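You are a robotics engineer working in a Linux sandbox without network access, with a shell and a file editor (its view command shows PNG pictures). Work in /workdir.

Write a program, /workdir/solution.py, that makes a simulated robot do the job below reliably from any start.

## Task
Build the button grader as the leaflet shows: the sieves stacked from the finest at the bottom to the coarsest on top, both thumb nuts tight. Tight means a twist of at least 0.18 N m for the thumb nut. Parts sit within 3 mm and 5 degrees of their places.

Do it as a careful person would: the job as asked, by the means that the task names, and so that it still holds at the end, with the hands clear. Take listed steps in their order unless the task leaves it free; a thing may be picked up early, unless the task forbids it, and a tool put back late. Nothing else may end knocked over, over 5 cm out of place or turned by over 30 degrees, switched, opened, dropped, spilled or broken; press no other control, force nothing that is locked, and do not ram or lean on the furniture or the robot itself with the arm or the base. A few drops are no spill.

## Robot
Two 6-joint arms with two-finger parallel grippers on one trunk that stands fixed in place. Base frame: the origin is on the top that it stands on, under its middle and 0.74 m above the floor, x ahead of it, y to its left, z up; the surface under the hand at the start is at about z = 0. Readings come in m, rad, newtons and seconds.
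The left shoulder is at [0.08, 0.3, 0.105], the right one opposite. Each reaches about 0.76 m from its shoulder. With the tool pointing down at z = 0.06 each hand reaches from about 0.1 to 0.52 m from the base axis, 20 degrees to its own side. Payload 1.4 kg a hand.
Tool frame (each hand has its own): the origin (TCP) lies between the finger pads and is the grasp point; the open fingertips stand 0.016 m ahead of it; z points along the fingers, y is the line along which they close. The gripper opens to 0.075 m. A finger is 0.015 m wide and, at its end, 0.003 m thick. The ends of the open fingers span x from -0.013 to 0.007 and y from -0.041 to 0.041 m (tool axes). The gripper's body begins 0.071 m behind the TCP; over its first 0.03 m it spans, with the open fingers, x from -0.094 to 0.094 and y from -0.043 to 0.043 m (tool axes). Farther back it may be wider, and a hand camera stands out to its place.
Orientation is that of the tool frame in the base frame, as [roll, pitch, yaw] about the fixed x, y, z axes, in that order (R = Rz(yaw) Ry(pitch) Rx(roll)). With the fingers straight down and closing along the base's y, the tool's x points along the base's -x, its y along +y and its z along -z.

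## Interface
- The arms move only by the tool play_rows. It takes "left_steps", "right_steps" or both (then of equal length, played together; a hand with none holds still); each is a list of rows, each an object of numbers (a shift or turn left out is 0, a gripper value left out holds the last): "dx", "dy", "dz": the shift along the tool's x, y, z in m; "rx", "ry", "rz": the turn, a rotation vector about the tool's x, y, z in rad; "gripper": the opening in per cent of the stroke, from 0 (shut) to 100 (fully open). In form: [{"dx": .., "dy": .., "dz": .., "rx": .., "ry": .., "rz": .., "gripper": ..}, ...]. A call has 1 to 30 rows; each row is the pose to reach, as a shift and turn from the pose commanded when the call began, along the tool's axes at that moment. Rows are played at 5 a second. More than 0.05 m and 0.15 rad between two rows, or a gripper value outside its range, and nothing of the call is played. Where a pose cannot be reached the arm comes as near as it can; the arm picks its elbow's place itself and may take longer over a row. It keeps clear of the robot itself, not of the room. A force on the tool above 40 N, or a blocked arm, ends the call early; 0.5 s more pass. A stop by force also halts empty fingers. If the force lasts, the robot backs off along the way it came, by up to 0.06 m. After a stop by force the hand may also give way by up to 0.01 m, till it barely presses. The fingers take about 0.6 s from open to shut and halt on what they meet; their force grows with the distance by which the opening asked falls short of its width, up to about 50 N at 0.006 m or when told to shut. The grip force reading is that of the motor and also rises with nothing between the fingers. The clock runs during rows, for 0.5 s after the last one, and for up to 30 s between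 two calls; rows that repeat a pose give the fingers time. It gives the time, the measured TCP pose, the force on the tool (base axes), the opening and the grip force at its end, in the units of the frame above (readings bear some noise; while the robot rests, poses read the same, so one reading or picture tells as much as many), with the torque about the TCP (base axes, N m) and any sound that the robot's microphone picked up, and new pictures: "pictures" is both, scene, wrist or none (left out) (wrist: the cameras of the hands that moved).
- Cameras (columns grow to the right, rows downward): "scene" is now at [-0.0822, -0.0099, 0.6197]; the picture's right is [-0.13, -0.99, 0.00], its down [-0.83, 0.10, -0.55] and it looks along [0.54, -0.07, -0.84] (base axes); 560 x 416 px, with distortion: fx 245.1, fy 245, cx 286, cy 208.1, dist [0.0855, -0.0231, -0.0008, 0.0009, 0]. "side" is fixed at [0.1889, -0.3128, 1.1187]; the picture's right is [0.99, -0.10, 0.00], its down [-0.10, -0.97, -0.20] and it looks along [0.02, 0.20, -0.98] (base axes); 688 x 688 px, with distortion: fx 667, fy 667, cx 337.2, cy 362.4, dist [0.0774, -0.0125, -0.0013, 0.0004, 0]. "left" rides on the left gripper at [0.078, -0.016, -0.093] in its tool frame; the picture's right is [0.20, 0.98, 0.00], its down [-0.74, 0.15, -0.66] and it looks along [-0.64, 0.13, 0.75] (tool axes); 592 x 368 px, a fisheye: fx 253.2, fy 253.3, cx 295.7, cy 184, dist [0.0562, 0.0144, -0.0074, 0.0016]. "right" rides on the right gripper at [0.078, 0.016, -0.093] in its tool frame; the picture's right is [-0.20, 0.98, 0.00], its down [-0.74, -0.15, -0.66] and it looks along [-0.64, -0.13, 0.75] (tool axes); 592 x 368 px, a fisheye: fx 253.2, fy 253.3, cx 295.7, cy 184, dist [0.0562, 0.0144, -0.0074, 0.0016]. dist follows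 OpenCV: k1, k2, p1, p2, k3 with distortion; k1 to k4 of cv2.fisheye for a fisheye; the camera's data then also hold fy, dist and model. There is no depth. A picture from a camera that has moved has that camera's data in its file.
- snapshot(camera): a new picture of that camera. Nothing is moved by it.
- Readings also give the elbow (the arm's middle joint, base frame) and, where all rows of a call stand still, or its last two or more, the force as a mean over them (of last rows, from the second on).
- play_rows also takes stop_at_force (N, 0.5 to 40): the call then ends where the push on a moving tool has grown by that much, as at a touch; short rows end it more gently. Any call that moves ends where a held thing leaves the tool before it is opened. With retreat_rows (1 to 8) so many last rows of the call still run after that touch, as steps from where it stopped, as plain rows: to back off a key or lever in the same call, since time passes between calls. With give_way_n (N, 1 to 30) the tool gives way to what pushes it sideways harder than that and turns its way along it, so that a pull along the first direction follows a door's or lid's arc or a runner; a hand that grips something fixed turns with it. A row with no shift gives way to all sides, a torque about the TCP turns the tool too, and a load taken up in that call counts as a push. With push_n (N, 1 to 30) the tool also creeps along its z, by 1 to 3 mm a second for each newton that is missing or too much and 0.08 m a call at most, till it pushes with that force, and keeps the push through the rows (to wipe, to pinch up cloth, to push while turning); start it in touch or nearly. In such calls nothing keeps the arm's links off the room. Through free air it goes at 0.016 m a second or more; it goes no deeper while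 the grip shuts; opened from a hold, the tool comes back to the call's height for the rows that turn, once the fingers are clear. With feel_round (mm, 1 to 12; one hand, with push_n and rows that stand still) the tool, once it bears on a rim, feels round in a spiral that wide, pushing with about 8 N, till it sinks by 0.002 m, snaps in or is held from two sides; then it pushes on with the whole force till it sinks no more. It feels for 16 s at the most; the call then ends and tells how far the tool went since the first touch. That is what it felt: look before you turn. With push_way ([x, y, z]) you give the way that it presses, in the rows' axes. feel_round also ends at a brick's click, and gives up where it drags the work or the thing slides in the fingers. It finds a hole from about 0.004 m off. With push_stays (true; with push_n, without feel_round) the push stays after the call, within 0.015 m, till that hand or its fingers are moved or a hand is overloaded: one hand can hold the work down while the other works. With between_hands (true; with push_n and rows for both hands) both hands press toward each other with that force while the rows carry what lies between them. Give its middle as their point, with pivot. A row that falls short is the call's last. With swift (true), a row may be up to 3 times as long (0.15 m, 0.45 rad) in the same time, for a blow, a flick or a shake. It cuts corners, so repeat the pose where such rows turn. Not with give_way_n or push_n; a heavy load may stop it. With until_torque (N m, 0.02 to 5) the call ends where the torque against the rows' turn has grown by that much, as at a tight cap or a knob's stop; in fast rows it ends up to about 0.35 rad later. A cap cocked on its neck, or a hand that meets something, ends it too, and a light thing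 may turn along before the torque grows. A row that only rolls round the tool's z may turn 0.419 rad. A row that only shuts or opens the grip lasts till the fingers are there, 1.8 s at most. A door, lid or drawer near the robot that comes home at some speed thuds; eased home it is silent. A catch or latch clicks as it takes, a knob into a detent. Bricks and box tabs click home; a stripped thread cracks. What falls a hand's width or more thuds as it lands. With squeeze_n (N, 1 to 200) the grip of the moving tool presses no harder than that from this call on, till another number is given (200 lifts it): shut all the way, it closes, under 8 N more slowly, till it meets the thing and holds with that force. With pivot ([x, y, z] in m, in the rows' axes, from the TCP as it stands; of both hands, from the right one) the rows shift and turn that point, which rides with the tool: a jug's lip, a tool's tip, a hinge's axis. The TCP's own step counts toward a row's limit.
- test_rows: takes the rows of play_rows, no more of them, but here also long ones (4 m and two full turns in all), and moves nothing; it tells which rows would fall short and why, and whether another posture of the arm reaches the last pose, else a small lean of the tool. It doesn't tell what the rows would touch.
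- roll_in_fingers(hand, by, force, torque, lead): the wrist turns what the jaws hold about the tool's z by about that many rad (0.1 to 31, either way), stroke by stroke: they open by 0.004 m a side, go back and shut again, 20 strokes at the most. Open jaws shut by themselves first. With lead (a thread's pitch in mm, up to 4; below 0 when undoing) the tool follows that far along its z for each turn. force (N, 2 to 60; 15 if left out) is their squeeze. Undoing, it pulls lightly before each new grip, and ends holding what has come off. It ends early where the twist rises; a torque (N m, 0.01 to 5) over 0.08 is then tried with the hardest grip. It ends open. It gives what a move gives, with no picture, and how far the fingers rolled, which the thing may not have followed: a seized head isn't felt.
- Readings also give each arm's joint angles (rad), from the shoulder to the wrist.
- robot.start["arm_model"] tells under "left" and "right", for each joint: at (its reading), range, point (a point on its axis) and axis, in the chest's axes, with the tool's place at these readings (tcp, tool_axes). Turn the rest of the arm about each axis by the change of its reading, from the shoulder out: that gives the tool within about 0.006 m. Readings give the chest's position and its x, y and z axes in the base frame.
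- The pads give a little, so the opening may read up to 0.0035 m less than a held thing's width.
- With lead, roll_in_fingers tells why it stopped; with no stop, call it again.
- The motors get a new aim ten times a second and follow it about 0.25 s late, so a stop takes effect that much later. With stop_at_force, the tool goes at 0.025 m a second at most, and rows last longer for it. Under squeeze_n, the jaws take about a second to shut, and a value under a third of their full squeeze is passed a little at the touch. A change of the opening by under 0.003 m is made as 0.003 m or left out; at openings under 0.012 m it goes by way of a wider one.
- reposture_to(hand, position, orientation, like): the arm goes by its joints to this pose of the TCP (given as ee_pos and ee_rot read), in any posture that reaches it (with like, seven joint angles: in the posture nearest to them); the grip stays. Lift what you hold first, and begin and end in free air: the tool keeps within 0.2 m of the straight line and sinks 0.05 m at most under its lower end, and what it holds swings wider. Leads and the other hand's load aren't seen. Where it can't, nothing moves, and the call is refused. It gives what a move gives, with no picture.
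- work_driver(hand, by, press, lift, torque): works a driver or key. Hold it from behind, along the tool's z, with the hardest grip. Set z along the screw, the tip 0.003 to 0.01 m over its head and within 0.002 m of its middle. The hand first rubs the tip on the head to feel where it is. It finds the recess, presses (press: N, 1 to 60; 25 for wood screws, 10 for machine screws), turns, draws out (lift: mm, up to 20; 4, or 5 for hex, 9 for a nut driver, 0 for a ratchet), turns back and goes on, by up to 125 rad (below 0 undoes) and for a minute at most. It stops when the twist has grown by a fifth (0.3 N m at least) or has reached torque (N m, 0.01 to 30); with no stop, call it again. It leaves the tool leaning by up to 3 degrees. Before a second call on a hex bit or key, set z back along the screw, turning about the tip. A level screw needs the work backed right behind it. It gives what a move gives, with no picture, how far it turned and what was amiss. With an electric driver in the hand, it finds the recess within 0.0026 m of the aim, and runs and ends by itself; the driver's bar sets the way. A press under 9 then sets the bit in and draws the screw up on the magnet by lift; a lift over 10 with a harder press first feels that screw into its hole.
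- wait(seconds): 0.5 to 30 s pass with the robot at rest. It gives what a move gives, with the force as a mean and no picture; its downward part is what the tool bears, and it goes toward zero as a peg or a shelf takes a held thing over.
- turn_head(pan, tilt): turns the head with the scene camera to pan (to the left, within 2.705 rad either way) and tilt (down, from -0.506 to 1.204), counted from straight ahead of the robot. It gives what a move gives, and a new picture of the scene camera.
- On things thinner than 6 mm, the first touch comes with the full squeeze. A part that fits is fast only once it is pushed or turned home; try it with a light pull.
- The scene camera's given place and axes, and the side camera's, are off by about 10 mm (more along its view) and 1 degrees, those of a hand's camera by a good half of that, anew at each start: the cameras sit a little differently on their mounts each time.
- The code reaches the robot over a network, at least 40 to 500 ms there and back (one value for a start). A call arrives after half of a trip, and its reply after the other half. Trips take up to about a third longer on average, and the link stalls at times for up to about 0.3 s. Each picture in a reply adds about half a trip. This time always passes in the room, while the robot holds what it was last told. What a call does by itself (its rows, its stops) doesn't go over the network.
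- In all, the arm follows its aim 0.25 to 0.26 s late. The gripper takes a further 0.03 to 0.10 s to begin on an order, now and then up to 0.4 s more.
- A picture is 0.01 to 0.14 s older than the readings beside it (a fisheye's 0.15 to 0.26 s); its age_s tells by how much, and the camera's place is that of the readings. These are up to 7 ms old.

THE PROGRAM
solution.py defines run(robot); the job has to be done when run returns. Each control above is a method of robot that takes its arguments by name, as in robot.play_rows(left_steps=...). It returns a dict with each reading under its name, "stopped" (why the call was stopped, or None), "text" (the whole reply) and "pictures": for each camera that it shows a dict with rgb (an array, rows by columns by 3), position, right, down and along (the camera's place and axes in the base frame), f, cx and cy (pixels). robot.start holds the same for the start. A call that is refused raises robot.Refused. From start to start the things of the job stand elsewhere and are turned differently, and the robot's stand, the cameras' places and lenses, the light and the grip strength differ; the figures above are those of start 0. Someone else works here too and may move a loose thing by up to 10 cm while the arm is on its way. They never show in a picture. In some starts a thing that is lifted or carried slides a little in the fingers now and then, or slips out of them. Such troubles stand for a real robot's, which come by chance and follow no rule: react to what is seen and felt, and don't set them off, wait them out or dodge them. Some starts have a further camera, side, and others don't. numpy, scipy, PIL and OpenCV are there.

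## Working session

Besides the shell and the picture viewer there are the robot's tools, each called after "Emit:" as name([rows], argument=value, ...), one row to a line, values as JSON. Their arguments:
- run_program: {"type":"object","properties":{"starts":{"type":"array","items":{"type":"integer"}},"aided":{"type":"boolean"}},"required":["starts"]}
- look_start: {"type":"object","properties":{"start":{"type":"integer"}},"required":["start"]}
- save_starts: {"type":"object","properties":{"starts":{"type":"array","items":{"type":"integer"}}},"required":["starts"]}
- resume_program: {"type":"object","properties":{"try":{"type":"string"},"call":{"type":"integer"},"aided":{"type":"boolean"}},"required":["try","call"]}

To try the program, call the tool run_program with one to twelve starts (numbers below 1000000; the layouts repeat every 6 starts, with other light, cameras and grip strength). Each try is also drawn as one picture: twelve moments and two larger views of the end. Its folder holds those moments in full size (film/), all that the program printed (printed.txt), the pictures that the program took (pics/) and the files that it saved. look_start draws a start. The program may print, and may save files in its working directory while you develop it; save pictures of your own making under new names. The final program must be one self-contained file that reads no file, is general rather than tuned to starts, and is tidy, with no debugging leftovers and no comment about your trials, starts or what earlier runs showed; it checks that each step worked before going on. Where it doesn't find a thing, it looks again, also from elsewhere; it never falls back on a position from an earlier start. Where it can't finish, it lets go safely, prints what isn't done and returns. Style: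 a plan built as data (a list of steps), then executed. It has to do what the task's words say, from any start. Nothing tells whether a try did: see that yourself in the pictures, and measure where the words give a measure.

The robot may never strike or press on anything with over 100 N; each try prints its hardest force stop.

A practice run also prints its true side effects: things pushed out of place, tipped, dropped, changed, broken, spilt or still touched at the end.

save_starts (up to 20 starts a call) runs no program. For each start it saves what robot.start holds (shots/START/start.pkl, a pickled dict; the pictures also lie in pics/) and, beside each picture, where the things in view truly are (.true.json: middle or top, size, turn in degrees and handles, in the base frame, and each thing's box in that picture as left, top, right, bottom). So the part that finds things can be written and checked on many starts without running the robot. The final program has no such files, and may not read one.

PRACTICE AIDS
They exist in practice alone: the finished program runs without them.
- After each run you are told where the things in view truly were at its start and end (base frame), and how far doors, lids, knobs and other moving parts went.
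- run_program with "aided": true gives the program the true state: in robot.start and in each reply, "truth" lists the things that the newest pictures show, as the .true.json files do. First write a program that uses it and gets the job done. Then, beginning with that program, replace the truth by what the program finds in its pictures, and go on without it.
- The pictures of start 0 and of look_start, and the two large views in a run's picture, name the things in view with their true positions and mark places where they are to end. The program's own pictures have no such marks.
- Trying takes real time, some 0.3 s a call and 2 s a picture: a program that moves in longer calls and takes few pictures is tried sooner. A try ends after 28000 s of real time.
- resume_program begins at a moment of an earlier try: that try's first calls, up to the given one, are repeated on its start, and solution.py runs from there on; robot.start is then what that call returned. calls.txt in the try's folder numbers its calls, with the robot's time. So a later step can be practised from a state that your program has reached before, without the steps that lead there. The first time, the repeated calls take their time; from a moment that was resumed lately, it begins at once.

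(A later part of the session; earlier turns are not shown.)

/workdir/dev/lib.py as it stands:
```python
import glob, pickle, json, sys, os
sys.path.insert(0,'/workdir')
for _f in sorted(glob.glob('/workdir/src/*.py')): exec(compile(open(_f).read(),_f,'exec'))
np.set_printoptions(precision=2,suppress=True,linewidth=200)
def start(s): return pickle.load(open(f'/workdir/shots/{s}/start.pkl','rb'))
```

View /workdir/view/d73.png

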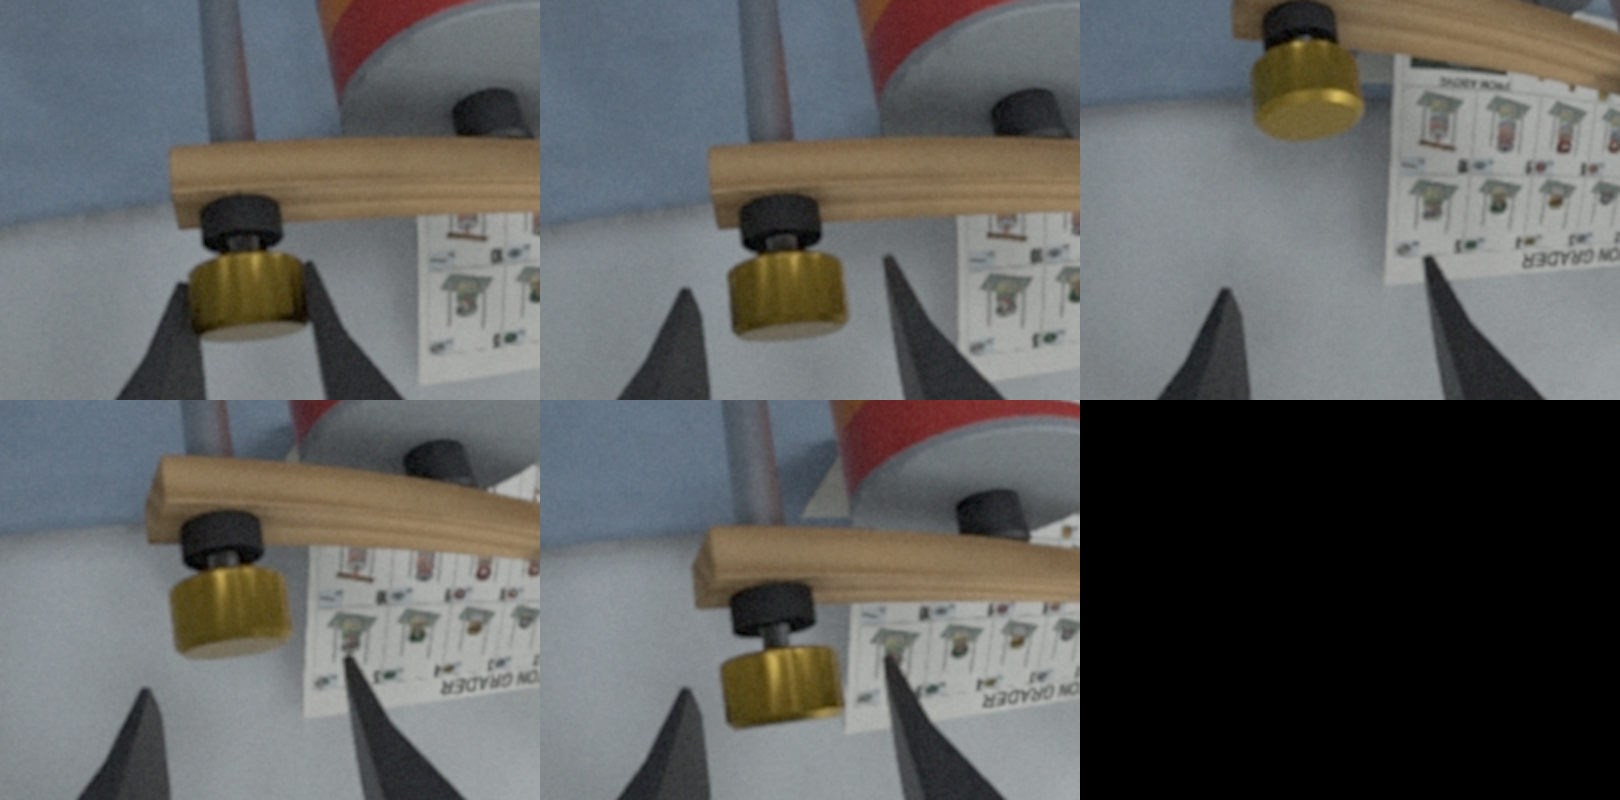

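```bash
cd /workdir && cat src/e_scene.py
```

```text
# ---------------------------------------------------------------- where everything is

STATES = 6 * 21
FOUND = 0.45
STARTS = np.random.default_rng(0).normal(size=(100, 9))
OFFSET_SPREAD = np.array([1.0, 2.0, 3.0, 3.0, 2.5, 2.5]) * DEG
PLAY_SPREAD = np.array([0.22, 0.25, 0.35, 0.4, 0.35, 0.4]) * DEG
LOOSENESS = np.array([0.11, 0.03, 0.03, 0.09, 0.16, 0.12]) * DEG
TABLE_FROM, TABLE_TO, CELL, REACH = np.array([0.0, -0.72]), np.array([0.7, 0.72]), 2 * MM, 0.62


class Filter:
    """A Kalman filter whose state is handed out in blocks of six."""

    def __init__(self):
        self.x, self.P, self.used = np.zeros(STATES), np.zeros((STATES, STATES)), 0

    def allot(self, deviations):
        at = slice(self.used, self.used + 6)
        self.used += 6
        self.loosen(at, deviations)
        return at

    def saved(self):
        return self.x.copy(), self.P.copy()

    def restore(self, saved):
        self.x[:], self.P[:] = saved

    def loosen(self, at, deviations):
        self.P[at, at] += np.diag(np.square(deviations))

    def fade(self, at, kept, deviations):
        self.x[at] *= kept
        self.P[at] *= np.reshape(kept, (-1, 1))
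        self.P[:, at] *= kept
        self.loosen(at, deviations * np.sqrt(1 - np.square(kept)))

    def whiten(self, slopes):
        """How slopes @ state, and the whole state, follow from six independent unknowns of deviation 1."""
        shared = self.P @ slopes.T
        variances, axes = np.linalg.eigh(slopes @ shared)
        deviations = np.sqrt(np.maximum(variances, 1e-12))
        return axes * deviations, shared @ axes / deviations


class Ground:
    pose = np.eye(4)
    slopes = np.zeros((6, STATES))


class Hand:
    """The true place of an arm's tool: its readings, a constant offset of each joint, and a play that comes and goes."""

    def __init__(self, estimate, arm):
        self.arm = arm
        self.offset, self.play = estimate.allot(OFFSET_SPREAD), estimate.allot(PLAY_SPREAD)
        arm.offset, arm.play = estimate.x[self.offset], estimate.x[self.play]

    @property
    def pose(self):
        return self.arm.tool

    @property
    def slopes(self):
        T, J = (a[0] for a in self.arm.chain.jacobian(self.arm.joints))
        slopes = np.zeros((6, STATES))
        slopes[:, self.offset] = slopes[:, self.play] = adjoint(pose(T[:3, 3])) @ J
        return slopes


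class Frame:
    """A pose that is estimated relative to a parent."""

    def __init__(self, estimate):
        self.estimate, self.at = estimate, estimate.allot(np.zeros(6))
        self.parent, self.nominal = None, np.eye(4)

    @property
    def local(self):
        return self.nominal @ twist(self.estimate.x[self.at])

    @property
    def pose(self):
        return self.parent.pose @ self.local

    @property
    def slopes(self):
        slopes = self.parent.slopes.copy()
        slopes[:, self.at] += adjoint(self.pose)
        return slopes

    @property
    def doubt(self):
        return np.sqrt(np.diag(self.estimate.P[self.at, self.at])[:3].max())

    def put(self, parent, local, deviations):
        self.parent, self.nominal = parent, local
        self.estimate.fade(self.at, np.zeros(6), deviations)

    def loosen(self, deviations):
        self.estimate.loosen(self.at, deviations)

    def hang_on(self, parent, yaw=0.0):
        """Stay in place, with axes turned by yaw, but ride with another parent from now on."""
        T, change = self.pose @ flat(0, 0, 0, yaw), np.eye(STATES)
        change[self.at] = adjoint(inverse(T)) @ (self.slopes - parent.slopes)
        self.estimate.P = change @ self.estimate.P @ change.T
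        self.estimate.x[self.at] = 0
        self.parent, self.nominal = parent, inverse(parent.pose) @ T

    def expect(self, local, deviations):
        """Take it as known that the pose is near this one."""
        shared = self.estimate.P[:, self.at]
        gain = shared @ np.linalg.inv(shared[self.at] + np.diag(np.square(deviations)))
        self.estimate.x += gain @ twist_of(inverse(self.local) @ local)
        self.estimate.P -= gain @ shared.T


class Camera(Frame):
    def __init__(self, estimate):
        super().__init__(estimate)
        self.cast = np.zeros(2, np.float32)


class Thing(Frame):
    def __init__(self, estimate, name, shape):
        super().__init__(estimate)
        self.name, self.shape, self.known = name, shape, False

    @property
    def propped(self):
        """Whether it lies on something else than the table."""
        return abs(self.pose[2, 3]) > 1.5 * MM


class Fingers:
    """The edges of a hand's own fingers, by which its camera is calibrated."""

    EDGES = np.array([[[[6.6, -2.8, 15.3], [7.0, -7.5, -11.6]], [[7.0, -7.5, -11.6], [7.1, -25.5, -54.0]],
                       [[7.1, -25.5, -54.0], [6.1, -25.8, -61.1]], [[-4.2, 0.7, 16.1], [-52.8, -2.5, -38.4]]],
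                      [[[7.0, 3.5, 12.3], [7.4, 7.4, -11.9]], [[7.4, 7.4, -11.9], [7.0, 23.3, -49.1]],
                       [[7.0, 23.3, -49.1], [5.8, 24.2, -68.5]], [[-4.1, -0.5, 15.2], [-52.5, 2.4, -38.6]]]]) * MM
    HULLS = [np.array([[7, 0, 16], [7, 3, 16], [-4, 0, 16], [-4, 3, 16], [7, 7.5, -12], [7, 0, -12], [-30, 0, -12],
                       [-30, 7.5, -12]]) * MM,
             np.array([[7, 7.5, -12], [7, 0, -12], [-30, 0, -12], [7, 26, -54], [7, 26, -71], [7, 0, -71], [-53, 0, -38],
                       [-95, 0, -56], [-60, 0, -71], [-50, 26, -60]]) * MM]
    PLATE = np.array([[7, -62, -65], [7, 62, -65], [7, -62, -95], [7, 62, -95], [-60, -62, -65], [-60, 62, -65]]) * MM
    ORIGIN = np.array([-1.4, 0, 0]) * MM

    def __init__(self, hand):
        self.hand, self.shape = hand, self

    @property
    def pose(self):
        return self.hand.pose

    @property
    def slopes(self):
        return self.hand.slopes

    def outline(self, eye):
        arm, rows = self.hand.arm, []
        for way, edges in zip((-1, 1), self.EDGES):
            for (a, b), count, out in zip(edges, (8, 14, 4, 14), (way, way, way, -way)):
                rows += [[p + (0, way * arm.opening / 2, 0), (b - a) / count, (0, out, 0)]
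                         for p in between(0.85 * a + 0.15 * b, 0.15 * a + 0.85 * b, count)]
        rows = np.array(rows) * (1, arm.side, 1)
        return rows[:, 0] + self.ORIGIN, rows[:, 1], rows[:, 2], np.tile(np.r_[COLOURS["finger"], FINGER], (len(rows), 1))

    def hulls(self):
        aside = (0, self.hand.arm.opening / 2, 0)
        return [self.PLATE] + [(hull + self.ORIGIN + aside) * (1, way, 1) for hull in self.HULLS for way in (-1, 1)]


class Stack:
    """The base and the parts on it as one rigid thing, for a first loose fit."""

    solids, radius, height = (), BASE.radius, BASE.height

    def __init__(self, base, parts):
        self.base, self.parts, self.shape = base, parts, self

    @property
    def pose(self):
        return self.base.pose

    @property
    def slopes(self):
        return self.base.slopes

    def outline(self, eye):
        found = [np.hstack(self.base.shape.outline(eye))]
        for part in self.parts:
            T = part.local
            points, steps, outs, marks = part.shape.outline(apply(inverse(T), eye))
            found.append(np.c_[apply(T, points), steps @ T[:3, :3].T, outs @ T[:3, :3].T, marks])
        return np.split(np.vstack(found), [3, 6, 9], axis=1)


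class Trace:
    """The part of a thing's outline that a view should show."""

    def __init__(self, view, thing, others):
        T, C = thing.pose, view.camera.pose
        points, steps, outs, marks = thing.shape.outline(apply(inverse(T), C[:3, 3]))
        points = apply(T, points)
        pixels, slopes = view.lens.slopes(apply(inverse(C), points))
        slopes = slopes @ C[:3, :3].T
        along, out = (np.einsum("nkj,nj->nk", slopes, v @ T[:3, :3].T) for v in (steps, outs))
        normals = unit(along[:, ::-1] * (1, -1))
        normals *= np.sign((normals * out).sum(1, keepdims=True))
        push = np.einsum("nk,nkj->nj", normals, slopes)
        sharp = (marks[:, 7] != CREASE) | (norm(push) * MM > 0.8)
        keep = sharp & view.shows(pixels) & ~hidden(C[:3, 3], points, others)
        self.pixels, self.normals, self.marks = pixels[keep], normals[keep], marks[keep]
        self.rows = np.hstack([push, np.cross(points, push)])[keep]
        self.weights = (np.minimum(1.0, norm(along) / 4) * np.where(points[:, 2] < 1.5 * MM, 0.15, 1.0))[keep]
        self.share = keep.sum() / sharp.sum()
        self.slopes = thing.slopes - view.camera.slopes


def consensus(rows, guess, spots, worth, weights, reach):
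    """From several starts, the unknowns that put rows @ unknowns on the best of the spots round a guess.

    Gives them, their covariance, and the share of the rows that have found an edge."""
    share, spots, eye = weights / weights.sum(), spots + guess[:, None], np.eye(rows.shape[1])
    weights = weights / 0.35 ** 2
    scatter = np.linalg.cholesky(np.linalg.inv(eye + rows.T @ (share[:, None] * rows) * (4.0 / reach) ** 2))
    unknowns = np.linalg.solve(eye + rows.T @ (weights[:, None] * rows), rows.T @ (weights * guess))
    unknowns = unknowns + np.vstack([0 * eye[0], STARTS[:int(8 * max(0, reach - 3))] @ scatter.T])
    for width in np.geomspace(max(0.8, reach / 4), 0.8, 6):
        misses = spots - (unknowns @ rows.T)[..., None]
        fits = worth / (1 + (misses / width) ** 2)
        nearest = fits.argmax(2)[..., None]
        fit, miss = (np.take_along_axis(a, nearest, 2)[..., 0] for a in (fits, misses))
        pulls = weights * np.sqrt(fit) / (1 + (miss / width) ** 2) * (0.8 / width) ** 2
        certainty = eye + np.einsum("kn,ni->kin", pulls, rows) @ rows
        step = np.linalg.solve(certainty, ((pulls * miss) @ rows - unknowns)[..., None])[..., 0]
        unknowns = unknowns + step
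    best = np.argmax(60 * fit @ share - 0.5 * (unknowns ** 2).sum(1))
    return unknowns[best], np.linalg.inv(certainty[best]), ((fit[best] > 0) & (np.abs(miss[best]) < 1.2)) @ share


def hidden(eye, points, things):
    blocked = np.zeros(len(points), bool)
    for thing in things:
        T = inverse(thing.pose)
        blocked |= thing.shape.blocks(apply(T, eye), apply(T, points))
    return blocked


class Scene:
    """Keeps the cameras' calibration and the parts' poses, and fits them to the outlines in pictures."""

    def __init__(self, arms):
        self.estimate = Filter()
        self.hands = {name: Hand(self.estimate, arm) for name, arm in arms.items()}
        self.cameras = {name: Camera(self.estimate) for name in HANDS + ("scene",)}
        for name, hand in self.hands.items():
            self.cameras[name].put(hand, hand.arm.mount, spread(6, 10, 0.7, 0.7))
        shapes = {"base": BASE, **SIEVES, "bar": BAR, "lid": LID, "pan": PAN,
                  "left nut": NUT, "right nut": NUT, "left washer": WASHER, "right washer": WASHER}
        self.things = {name: Thing(self.estimate, name, shape) for name, shape in shapes.items()}
        self.base = self.things["base"]

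    def moved(self, arm, travel):
        play = self.hands[arm.name].play
        self.estimate.fade(play, np.exp(-travel / (20 * DEG)), PLAY_SPREAD)
        self.estimate.loosen(play, np.minimum(0.5 * travel, LOOSENESS))

    def sort_pairs(self):
        """Name the two washers and the two nuts by the sides on which they lie."""
        for kind in ("washer", "nut"):
            names = [f"{side} {kind}" for side in HANDS]
            pair = sorted(map(self.things.get, names), key=lambda t: (self.base.pose - t.pose)[1, 3] if t.known else 0.0)
            for name, thing in zip(names, pair):
                self.things[name], thing.name = thing, name

    def known(self):
        return [thing for thing in self.things.values() if thing.known]

    def placed(self):
        return [thing for thing in self.things.values() if thing.parent is not None]

    def view(self, name, picture):
        camera = self.cameras[name]
        if name == "scene":
            axes = np.column_stack([picture[k] for k in ("right", "down", "along")])
            given = pose(picture["position"], nearest_rotation(axes))
            if camera.parent is None or not np.allclose(given, camera.nominal, atol=MM):
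                camera.put(Ground, given, spread(8, 14, 0.9, 0.9))
        view = View(picture, camera)
        for other, hand in self.hands.items():
            centres, radii = balls(hand.arm, hand.arm.joints, hand.arm.opening)
            hulls = [apply(inverse(camera.pose) @ hand.pose, hull) for hull in Fingers(hand).hulls()]
            coarse = np.ones(len(radii), bool)
            if other == name or hand.arm.held and name in HANDS and unit(np.vstack(hulls))[:, 2].min() > 0.2:
                coarse[ARM_BALLS.stop:None if other == name else -len(GRIPPER_BALLS)] = False
                for hull in hulls:
                    view.cover_hull(hull, 3 if other == name else 2)
            view.cover_balls(centres[0, coarse], radii[coarse] + 4 * MM)
        view.expose()
        return view

    def in_front(self, view, thing):
        """The other things that may hide some of this one."""
        eye = view.camera.pose[:3, 3]

        def cone(t):
            middle = apply(t.pose, UP * t.shape.height / 2) - eye
            size = np.hypot(t.shape.radius, t.shape.height / 2)
            return unit(middle), np.arcsin(size / norm(middle)) if size < norm(middle) else np.pi

        way, width = cone(thing)
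        return [t for t in self.known() if t is not thing and np.arccos(np.clip(cone(t)[0] @ way, -1, 1)) < width + cone(t)[1]]

    def best_shift(self, view, trace, radius):
        step = max(1.5, radius / 9)
        shifts = step * np.mgrid[-9:10, -9:10].reshape(2, -1).T
        shifts = shifts[norm(shifts) <= radius]
        some = slice(None, None, 1 + len(trace.pixels) // 70)
        pixels = trace.pixels[some] + shifts[:, None]
        contrast = view.contrast(pixels, trace.normals[some], trace.marks[some], max(1.5, 0.7 * step))
        score = (contrast * view.shows(pixels)) @ trace.weights[some]
        return shifts[np.argmax(score * (1 - 0.2 * (norm(shifts) / radius) ** 2))]

    def align(self, view, thing, others, reaches, shift=np.zeros(2)):
        """Fit the state to a thing's edges; gives the share of them that is there, and the change of the covariance.

        The fit allows for blur, and takes no distance from the size of a small part in the camera's own hand."""
        x, arm = self.estimate.x, view.camera.parent.arm if view.camera.parent is not Ground else None
        prior, sight = x.copy(), np.zeros(3)
        if arm and thing is arm.held and thing.shape.radius < 0.02:
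            sight = apply(thing.pose, UP * thing.shape.height / 2) - view.camera.pose[:3, 3]
        for reach in reaches:
            trace = Trace(view, thing, others)
            if len(trace.pixels) < 8:
                return 0.0, 0.0
            root, effect = self.estimate.whiten(trace.slopes)
            spots, worth = view.edges(trace.pixels + shift, trace.normals, trace.marks, reach)
            guess, shift = trace.rows @ trace.slopes @ (x - prior) + trace.normals @ shift, np.zeros(2)
            blurs = 0.3 * np.stack([trace.marks[:, 7] != CREASE, trace.marks[:, 7] == CREASE, trace.rows[:, :3] @ sight / 2], 1)
            weights = trace.weights * min(1.0, (1.0 if isinstance(thing, Stack) else 16.0) / trace.weights.sum())
            unknowns, doubt, support = consensus(np.c_[trace.rows @ root, blurs], guess, spots, worth, weights, reach)
            x[:] = prior + effect @ unknowns[:6]
        return support, effect @ (np.eye(6) - doubt[:6, :6]) @ effect.T

    def resemblance(self, view, thing, others):
        """How well the faces of a thing have their colours, at the worst."""
        T, eye, worst = thing.pose, view.camera.pose[:3, 3], 1.0
        for solid in thing.shape.solids:
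            points = apply(T, solid.face)
            pixels = view.pixels(points)
            seen = view.shows(pixels) & ~hidden(eye, points, others + [thing])
            if seen.mean() > 0.4 and solid.top < 0.1 and unit(eye - points[0]) @ T[:3, 2] > thing.shape.sheen:
                worst = min(worst, view.likeness(sample(view.rgb, pixels[seen]), solid.tint).mean())
        return worst

    def has_its_floor(self, view, thing):
        """The pan and the white sieve differ in little but the mesh."""
        if thing.shape not in (PAN, SIEVES["white sieve"]):
            return True
        points = apply(thing.pose, np.vstack([circle(r * MM, 6 * MM, r) for r in (15, 25, 35)]))
        pixels = view.pixels(points)
        seen = view.shows(pixels) & ~hidden(view.camera.pose[:3, 3], points, self.in_front(view, thing) + [thing])
        steps = np.diff(np.log(sample(view.rgb, pixels).sum(-1) + 10))[seen[1:] & seen[:-1]]
        return len(steps) > 15 and (steps.std() < 0.09) == (thing.shape is PAN)

    def match(self, view, thing, widest=60.0):
        """Look for a thing where it should be; gives a score from 0 to 1, or None if the view cannot show it."""
        others = self.in_front(view, thing)
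        trace = Trace(view, thing, others)
        if trace.weights.sum() < 3.5 or len(trace.pixels) < 10:
            return None
        scatter = trace.rows @ trace.slopes
        radius = min(widest, 2 + 3.5 * np.sqrt(((scatter @ self.estimate.P) * scatter).sum(1).mean()))
        prior, reach = self.estimate.x.copy(), min(radius, 4 + np.ptp(trace.pixels, axis=0).max() / 16, 16.0)
        support, change = self.align(view, thing, others, [reach, 3.0, 2.0], self.best_shift(view, trace, radius))
        score = support * min(1.0, 2.5 * self.resemblance(view, thing, others))
        if score > FOUND:
            self.estimate.P -= change
        else:
            self.estimate.x[:] = prior
        return score if score > FOUND or trace.share > 0.5 else None

    def match_base(self, view):
        """Like match, led by the parts on the base; a poor fit is tried again with more play in the camera's hand."""
        steady = [thing for thing in self.known() if thing.parent is self.base and thing.doubt < 1.5 * MM]
        hand, before, best = view.camera.parent, self.estimate.saved(), (-1.0, None, None)
        ample = hand is not Ground and Trace(view, self.base, self.in_front(view, self.base)).weights.sum() > 20
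        for play in (0, 2, 3) if ample else (0,):
            self.estimate.restore(before)
            if play:
                self.estimate.loosen(hand.play, play * PLAY_SPREAD)
            if steady:
                self.match(view, Stack(self.base, steady))
            score = self.match(view, self.base)
            best = max(best, (max(score or 0.0, FOUND) - 0.03 * play, score, self.estimate.saved()), key=lambda b: b[0])
            if best[0] > 0.7:
                break
        self.estimate.restore(best[2])
        return best[1]

    def built(self):
        """The base, what is on it, and what the hands hold."""
        return [thing for thing in self.known() if thing is self.base or thing.parent is not Ground]

    def observe(self, view, things):
        """Fit those of the things that a view shows; gives their scores."""
        scores = {thing: self.match_base(view) if thing is self.base else self.match(view, thing) for thing in things}
        return {thing: score for thing, score in scores.items() if score is not None}

    def inspect(self, view, search):
        """Fit all that a view shows, and seek the loose things that are gone from their places, or all that are lost."""
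        scores, eye = self.observe(view, self.known()), view.camera.pose[:3, 3]
        gone = [thing for thing, score in scores.items()
                if score < 0.25 and thing not in self.built() and unit(eye - thing.pose[:3, 3])[2] > 0.5]
        for thing in gone:
            self.lose(thing)
        for thing in self.things.values():
            if not thing.known and (search or thing in gone):
                scores[thing] = self.search(view, thing, search)
        return scores

    def drift(self):
        """Allow for what may have shifted since the last look."""
        for thing in self.known():
            if thing is self.base:
                thing.loosen(spread(0.15, 0.0, 0.0, 0.05))
            elif thing.parent is Ground:
                thing.loosen(spread(0.3, 0.0, 0.0, 0.2 * bool(thing.shape.period)))

    def lose(self, thing):
        """Mark a thing as to be sought; till it is found, the place where it would come to rest counts as taken."""
        place, thing.known = flat(*thing.pose[:2, 3], 0.0, yaw_of(thing.pose)), False
        heights = np.arange(0.0, thing.pose[2, 3] + 10 * MM, 2 * MM)
        column = apply(place, thing.shape.corners * (1, 1, 0)) + heights[:, None, None] * UP
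        gaps = [t.shape.distance(apply(inverse(t.pose), column)).min(1) for t in self.known() if t.parent is not thing]
        rest = heights[np.min(gaps + [1 + heights], axis=0) < MM].max(initial=0.0)
        thing.put(Ground, raised(place, rest), np.zeros(6))

    def calibrate(self, name, picture):
        """Fit a hand camera's mount to the fingers, seen against a plain background."""
        view, prior = View(picture, self.cameras[name]), self.estimate.x.copy()
        view.expose()
        support, change = self.align(view, Fingers(self.hands[name]), [], [36.0, 28.0, 20.0, 12.0, 8.0, 5.0, 3.0, 2.0])
        if support > 0.7:
            self.estimate.P -= change
        else:
            self.estimate.x[:] = prior
        return support

    def plan_view(self, view, height):
        """The picture as seen from above at a height, and the cells of it that nothing known takes up."""
        grid = grid_of(*(np.arange(a, b, CELL) for a, b in zip(TABLE_FROM, TABLE_TO)), height)
        pixels, eye = view.pixels(grid), view.camera.pose[:3, 3]
        free = view.clear.copy()
        for thing in self.known():
            for solid in thing.shape.solids:
                hull = np.clip(view.pixels(apply(thing.pose, solid.creases[::3, 0])), -4000, 4000)
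                cv2.fillConvexPoly(free, cv2.convexHull(np.round(hull).astype(np.int32)), 0)
        usable = (norm(grid[..., :2] - eye[:2]) < 2.5 * (eye[2] - height)) & (norm(grid[..., :2]) > 0.08)
        off = np.array([grid[..., :2] - hand.arm.chain.foot for hand in self.hands.values()])
        usable &= (np.abs(off) > (0.05, 0.115)).any(-1).all(0) & (norm(off).min(0) < REACH)
        return grid, sample(view.rgb, pixels), (sample(free, np.round(pixels)) > 0) & usable

    def balance(self, view):
        """Take a camera's colour cast from the table top."""
        _, rgb, free = self.plan_view(view, 0.0)
        off = hue_of(rgb[free]) - TABLE_HUE
        off = off[norm(off) < 0.045]
        if len(off) > 2000:
            view.camera.cast = np.median(off, axis=0).astype(np.float32)

    def candidates(self, view, shape, count=3):
        solid = shape.solids[0]
        grid, rgb, free = self.plan_view(view, solid.top)
        bare = view.likeness(rgb, COLOURS["table"]) * free
        likeness = (view.likeness(rgb, solid.tint) * free - 0.25 * bare * (shape is BAR)).astype(np.float32)
        reach = int(shape.radius / CELL) + 10
        around = grid_of(*[np.arange(-reach, reach + 1) * CELL] * 2, solid.top - HAIR)
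        yaws, scores = np.arange(0, shape.period + 1e-3, 7.5 * DEG), []
        for yaw in yaws:
            distance = solid.distance(apply(flat(0, 0, 0, -yaw), around))
            face, halo = distance < 0.5 * MM, (distance > 6 * MM) & (distance < 16 * MM)
            pattern = face / face.sum() - 0.8 * halo / halo.sum()
            scores.append(cv2.filter2D(likeness, -1, pattern, borderType=cv2.BORDER_CONSTANT))
        border = (distance > 4 * MM) & (norm(around[..., :2]) > shape.solids[0].face[:, 0].max() * (not shape.period))
        table, seen = (cv2.filter2D(layer.astype(np.float32), -1, border / border.sum(), borderType=cv2.BORDER_CONSTANT)
                       for layer in (bare, free))
        score, found = np.max(scores, axis=0) * (table > 0.35 * seen + 0.08), []
        while len(found) < count and score.max() > 0.12:
            at = np.unravel_index(score.argmax(), score.shape)
            found.append(flat(*grid[at][:2], 0.0, yaws[np.argmax([s[at] for s in scores])]))
            score[norm(grid - grid[at]) < 0.02] = 0
        return found

    def askew(self, thing):
        """Poses in which a lost thing may have come to lie on other things."""
        (x, y, z), yaw = thing.pose[:3, 3], yaw_of(thing.pose)
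        leans = [0 * UP] if thing.shape.radius < 0.02 else [0 * UP, *circle(14 * DEG, 0.0, 6), *circle(28 * DEG, 0.0, 10)]
        poses = [pose((x, y, max(PLATE_TOP * MM, thing.shape.radius * norm(lean))), turn(lean)) for lean in leans]
        poses += [pose((x, y, z), turn(lean)) for lean in leans if z > 25 * MM]
        return [T @ flat(0, 0, 0, yaw) for T in poses]

    def has_room(self, thing):
        """Whether a thing keeps out of the table and of the other things."""
        points = apply(thing.pose, thing.shape.corners)
        gaps = [t.shape.distance(apply(inverse(t.pose), points)) for t in self.known()]
        return points[:, 2].min() > -8 * MM and all((gap < 0).mean() < 0.25 for gap in gaps)

    def try_out(self, view, thing, guesses, vague, widest, share):
        """Put a thing at the best of the guesses that show at least a share of it and fit well; gives its score, or 0."""
        before = self.estimate.saved()
        best = (0.0, thing.parent, thing.nominal, before)
        for guess in guesses:
            thing.put(Ground, guess, vague)
            score = self.match(view, thing, widest) or 0.0
            trace = Trace(view, thing, self.in_front(view, thing))
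            score -= 1.4 / max(4.0, trace.weights.sum())
            if score > 0.6 and trace.share > share and self.has_its_floor(view, thing) and self.has_room(thing):
                best = max(best, (score + 0.4 * trace.share, Ground, guess, self.estimate.saved()), key=lambda b: b[0])
            self.estimate.restore(before)
        score, thing.parent, thing.nominal, state = best
        self.estimate.restore(state)
        thing.known = state is not before
        return score

    def search(self, view, thing, thorough):
        """Look for a thing all over the table, and from close by also askew where it was lost; gives its score, or 0."""
        turned = bool(thing.shape.period)
        score = self.try_out(view, thing, self.candidates(view, thing.shape), spread(25, 0.1, 0.1, 6 * turned), 8.0, 0.0)
        if thorough and not score and thing.parent and thing is not self.base:
            away = view.camera.pose[:3, 3] - thing.pose[:3, 3]
            if norm(away) < min(0.3, 4 * away[2]):
                return self.try_out(view, thing, self.askew(thing), spread(20, 10, 7, 15 * turned), 60.0, 0.4)
        return score
```

```bash
cd /workdir && cat dev/harness.py dev/rl.py; grep -h "sits\|started" -B0 runs/03[36]_*/log.txt | grep -A1 started | grep -v "^--" | head -70
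```

```text
# ================================================================ development harness
import io, pickle, time, traceback, os, glob
np.set_printoptions(precision=1, suppress=True, linewidth=220, floatmode="fixed")
TRUE = {'grader base': 'base', 'catch pan': 'pan', 'sieve': 'sieve', 'grader lid': 'lid', 'clamp bar': 'bar', 'rubber washer': 'washer', 'thumb nut': 'nut'}
G = globals()


def _names():
    out = {k: v for k, v in G.items() if isinstance(v, (type, Shape)) and (isinstance(v, Shape) or v.__module__ == Shape.__module__)}
    out.update({'sieve ' + k.split()[0]: v for k, v in SIEVES.items()})
    return out


def freeze(obj):
    names = {id(v): k for k, v in _names().items()}

    class P(pickle.Pickler):
        def persistent_id(self, o):
            return 'robot' if isinstance(o, Spy) else names.get(id(o))
    f = io.BytesIO()
    P(f).dump(obj)
    return f.getvalue()


def thaw(data, robot=None):
    names = {**_names(), 'robot': robot}

    class U(pickle.Unpickler):
        def persistent_load(self, k):
            return names[k]
    w = U(io.BytesIO(data)).load()
    for hand in w.scene.hands.values():
        hand.arm.offset, hand.arm.play = w.scene.estimate.x[hand.offset], w.scene.estimate.x[hand.play]
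    return w


class Spy:
    def __init__(self, robot, calls=0):
        self.robot, self.start, self.Refused = robot, robot.start, robot.Refused
        self.calls, self.truth, self.time, self.pics, self.worker, self.trail = calls, [], 0.0, 0, None, []

    def __getattr__(self, name):
        def call(**kw):
            self.calls += 1
            reply = getattr(self.robot, name)(**kw)
            self.time = reply.get('time', self.time)
            self.trail.append((self.calls, name, kw,
                               {k: v for k, v in reply.items() if k not in ('pictures', 'text', 'truth')}))
            if reply.get('stopped'):
                log('STOPPED', reply['stopped'])
            if reply.get('sound'):
                log('SOUND', reply['sound'])
            if name == 'snapshot':
                self.pics += 1
                self.truth = reply.get('truth') or []
                if CONFIG.get('keep', True):
                    pic = reply['pictures'][kw['camera']]
                    with open('looks.pkl', 'ab') as f:
                        pickle.dump(dict(call=self.calls, cam=kw['camera'], pic={k: v for k, v in pic.items() if k != 'rgb'},
                                         png=cv2.imencode('.png', pic['rgb'][..., ::-1])[1], truth=self.truth, state=freeze(self.worker)), f)
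            return reply
        return call


def log(*a):
    with open('log.txt', 'a') as f:
        _print(f'[{SPY.calls} {SPY.time:.0f}s]', *a, file=f)


def say(*a, _print=print):
    log(*a)
    _print(f'[{SPY.calls}]', *a)


_print, print = print, say


def true_of(thing):
    kind = 'sieve' if thing.name in FINE_TO_COARSE else thing.name.split()[-1]
    c = apply(thing.pose, UP * thing.shape.height / 2)
    some = [t for t in SPY.truth if TRUE.get(t['name']) == kind]
    return (min(some, key=lambda t: norm(c - t['centre'])), c) if some else (None, c)


def err_of(thing):
    t, c = true_of(thing)
    if t is None:
        return '-'
    e = f"{(c - t['centre']) * 1000} tilt {lean_of(thing.pose) / DEG:.1f}/{t['tilt']}"
    return e + (f" yaw {wrap(yaw_of(thing.pose) / DEG - t['yaw'], 180):.1f}" if thing.shape.period else '')


def show(a):
    if isinstance(a, np.ndarray) and a.shape == (6,):
        return np.r_[a[:3] * 1000, a[3:] / DEG]
    return round(float(a), 2) if isinstance(a, (float, np.floating)) else a


def note(self, *what):
    log('  ', *map(show, what))


def look(self, *names, _look=Worker.look, **kw):
    scores = _look(self, *names, **kw)
    focus = [a.held for a in self.arms.values() if a.held] + [self.base] + ([FOCUS[0]] if FOCUS else [])
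    log('   look', *names, ' '.join(f'{t.name}:{s:.2f}' for t, s in scores.items() if t in focus or s < 0.6), '|', *(f'{t.name} {err_of(t)};' for t in dict.fromkeys(focus) if t.known))
    return scores


def pick(self, thing, *a, _pick=Worker.pick, **kw):
    FOCUS[:] = [thing]
    return _pick(self, thing, *a, **kw)


def follow(self, arm, path, *a, _follow=Body.follow, **kw):
    q, lag = arm.joints, arm.lag
    _follow(self, arm, path, *a, **kw)
    if CONFIG.get('joints'):
        log('     want', np.round((path[-1] - q) / DEG, 2).tolist(), 'over', np.round((arm.joints - path[-1]) / DEG, 2).tolist(),
            'lag', np.round(lag / DEG, 2).tolist(), np.round(arm.lag / DEG, 2).tolist())


def track(self, arm, nut, seat, _track=Worker.track):
    FOCUS[:] = [nut]
    _track(self, arm, nut, seat)
    t, b = true_of(nut)[0], true_of(self.base)[0]
    if t:
        log('   nut true', t['centre'], t.get('yaw'), 'base', b and b['centre'], b and b.get('yaw'))


Worker.track = track
Body.follow = follow
FOCUS = []
Worker.note, Worker.look, Worker.pick = note, look, pick


def attempt(worker, *step, _attempt=attempt):
    k = next((k for k, s in enumerate(PLAN) if s[0] == step[0]), None)
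    if k is not None:
        pickle.dump((k, freeze(worker)), open(f'ck_{SPY.calls}.pkl', 'wb'))
    log(f'STEP {k} {step[0]} t={SPY.time:.0f} pics={SPY.pics} cpu={time.process_time():.0f} real={time.time() - SPY.t0:.0f}')
    return _attempt(worker, *step)


def upgrade(worker):
    for arm in worker.arms.values():
        arm.__dict__.setdefault('way', np.zeros(6))
        arm.vigour = np.ones((2, 6))
    T = worker.things
    if 'nut 1' in T:
        for kind in ('nut', 'washer'):
            T['left ' + kind], T['right ' + kind] = T.pop(kind + ' 1'), T.pop(kind + ' 2')
        worker.scene.sort_pairs()


def run(robot):
    global SPY
    first = 0
    if CONFIG.get('resume'):
        folder, call = CONFIG['resume']
        if isinstance(folder, dict):
            folder, call = folder[min(folder, key=lambda t: abs(t - robot.start['time']))]
        SPY = Spy(robot, call)
        first, data = pickle.load(open(f'/workdir/runs/{folder}/ck_{call}.pkl', 'rb'))
        worker = thaw(data, SPY)
        first = CONFIG.get('first', first)
        for k, v in dict(homes={}, failures=0).items():
            worker.__dict__.setdefault(k, v)
        upgrade(worker)
    else:
        SPY = Spy(robot)
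        worker = Worker(SPY)
    SPY.worker, SPY.t0 = worker, time.time()
    try:
        if 'experiment' in G:
            return experiment(worker)
        execute(worker, PLAN[first:CONFIG.get('last')])
        pickle.dump((CONFIG.get('last'), freeze(worker)), open(f'ck_{SPY.calls}.pkl', 'wb'))
        say(f'END t={SPY.time:.0f} pics={SPY.pics} cpu={time.process_time():.0f} real={time.time() - SPY.t0:.0f}')
    except Exception:
        say(traceback.format_exc()[-900:])
    finally:
        pickle.dump(SPY.trail, open('trail.pkl', 'wb'))
from vis import *
import io, time
_h=open('/workdir/dev/harness.py').read()
import lib
_ns=vars(lib); _ns['CONFIG']={}
exec(compile(_h[:_h.index('def log(')],'harness','exec'),_ns)
thaw,freeze=_ns['thaw'],_ns['freeze']
def ck(run,call): return thaw(pickle.load(open(f'/workdir/runs/{run}/ck_{call}.pkl','rb'))[1])
def looks(run):
    out={}
    with open(f'/workdir/runs/{run}/looks.pkl','rb') as f:
        while True:
            try: d=pickle.load(f)
            except EOFError: break
            out[d['call']]=d
    return out
def trail(run): return pickle.load(open(f'/workdir/runs/{run}/trail.pkl','rb'))
def pic_of(run,d):
    if 'png' in d: return dict(d['pic'],rgb=cv2.imdecode(d['png'],1)[...,::-1].copy())
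    fs=[f for f in sorted(glob.glob(f'/workdir/runs/{run}/pics/*.png')) if '/000_' not in f and '026_scene' not in f]
    return dict(d['pic'],rgb=cv2.imread(fs[sorted(looks(run)).index(d['call'])])[...,::-1].copy())
    fs=glob.glob(f"/workdir/runs/{run}/pics/{d['call']:03d}_{d['cam']}.png")
    return dict(d['pic'],rgb=cv2.imread(fs[0])[...,::-1].copy())
def replay(run,call,zoom=2,gamma=0.8,observe=True,L=None):
    d=(L or looks(run))[call]; w=thaw(d['state']); p=pic_of(run,d); v=w.scene.view(d['cam'],p)
    sc=w.scene.observe(v,w.scene.known()) if observe else {}
    return w,v,p,sc,overlay(w.scene,v,p['rgb'],zoom,gamma=gamma)
[535 871s]    started [ -0.1   1.6  -0.7   1.6   0.8 -59.4] 1.75
[577 945s]    started [  1.2  -0.7  -1.8  -1.8   0.7 -61.3] 1.79
[522 810s]    started [  0.7   0.1  -1.7   0.6   1.0 -59.4] 1.17
[572 887s]    started [  0.4  -0.2  -1.4  -1.2   1.3 -60.0] 1.76
[515 808s]    started [  0.0  -0.3  -1.2   1.5   1.5 -59.8] 2.05
[562 888s]    started [  0.9  -0.6  -1.5  -1.9   0.1 -61.8] 1.88
[533 916s]    started [  0.3   0.0  -1.5   1.6   0.2 -59.7] 1.66
[607 1031s]    started [  1.5  -0.9  -1.4  -0.7  -0.1 -62.4] 0.59
[507 991s]    started [  0.1   0.3  -2.1   2.2   0.9 -58.8] 2.25
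[552 1090s]    started [  1.2  -0.6  -1.4  -1.3   0.6 -60.6] 1.38
[586 884s]    started [  0.2  -0.1  -0.1   0.4   0.0 -59.2] 0.32
[646 971s]    started [  1.6  -0.6  -2.7  -2.7   2.4 -61.4] 3.48
[636 1074s]    started [  0.2  -0.4  -1.6   1.2   0.1 -60.3] 1.17
[676 1154s]    started [ -1.1   0.2  -0.9  -1.2   1.7 -59.7] 2.05
[489 939s]    started [ -0.3   1.0  -1.0   1.8   1.7 -59.2] 2.47
[536 1031s]    started [  0.6  -0.2  -1.9  -1.1   1.3 -61.1] 1.61
[499 801s]    started [  0.4   1.2  -1.5   1.8   0.8 -59.8] 1.97
[541 878s]    started [  0.2  -0.4  -1.5  -2.1   2.0 -61.3] 2.82
[496 856s]    started [ -0.1   0.6  -1.7   1.5   0.3 -59.8] 1.61
[542 939s]    started [  0.5  -0.1  -0.9  -0.5   0.4 -61.1] 0.62
[508 871s]    started [  0.3   0.2  -2.1   1.9   0.8 -59.7] 1.97
[548 951s]    started [  0.9  -0.5  -1.1  -1.2   1.0 -60.9] 1.5
[518 967s]    started [  0.1   1.0  -1.3   2.0   0.3 -59.6] 1.99
[558 1050s]    started [ -0.1   0.1  -1.0  -0.9   2.0 -60.4] 2.29
[538 994s]    started [  0.5   1.5  -1.4   3.1   0.6 -58.5] 2.94
[578 1073s]    started [  0.6  -0.4  -1.3  -1.3   0.6 -60.6] 1.54
```

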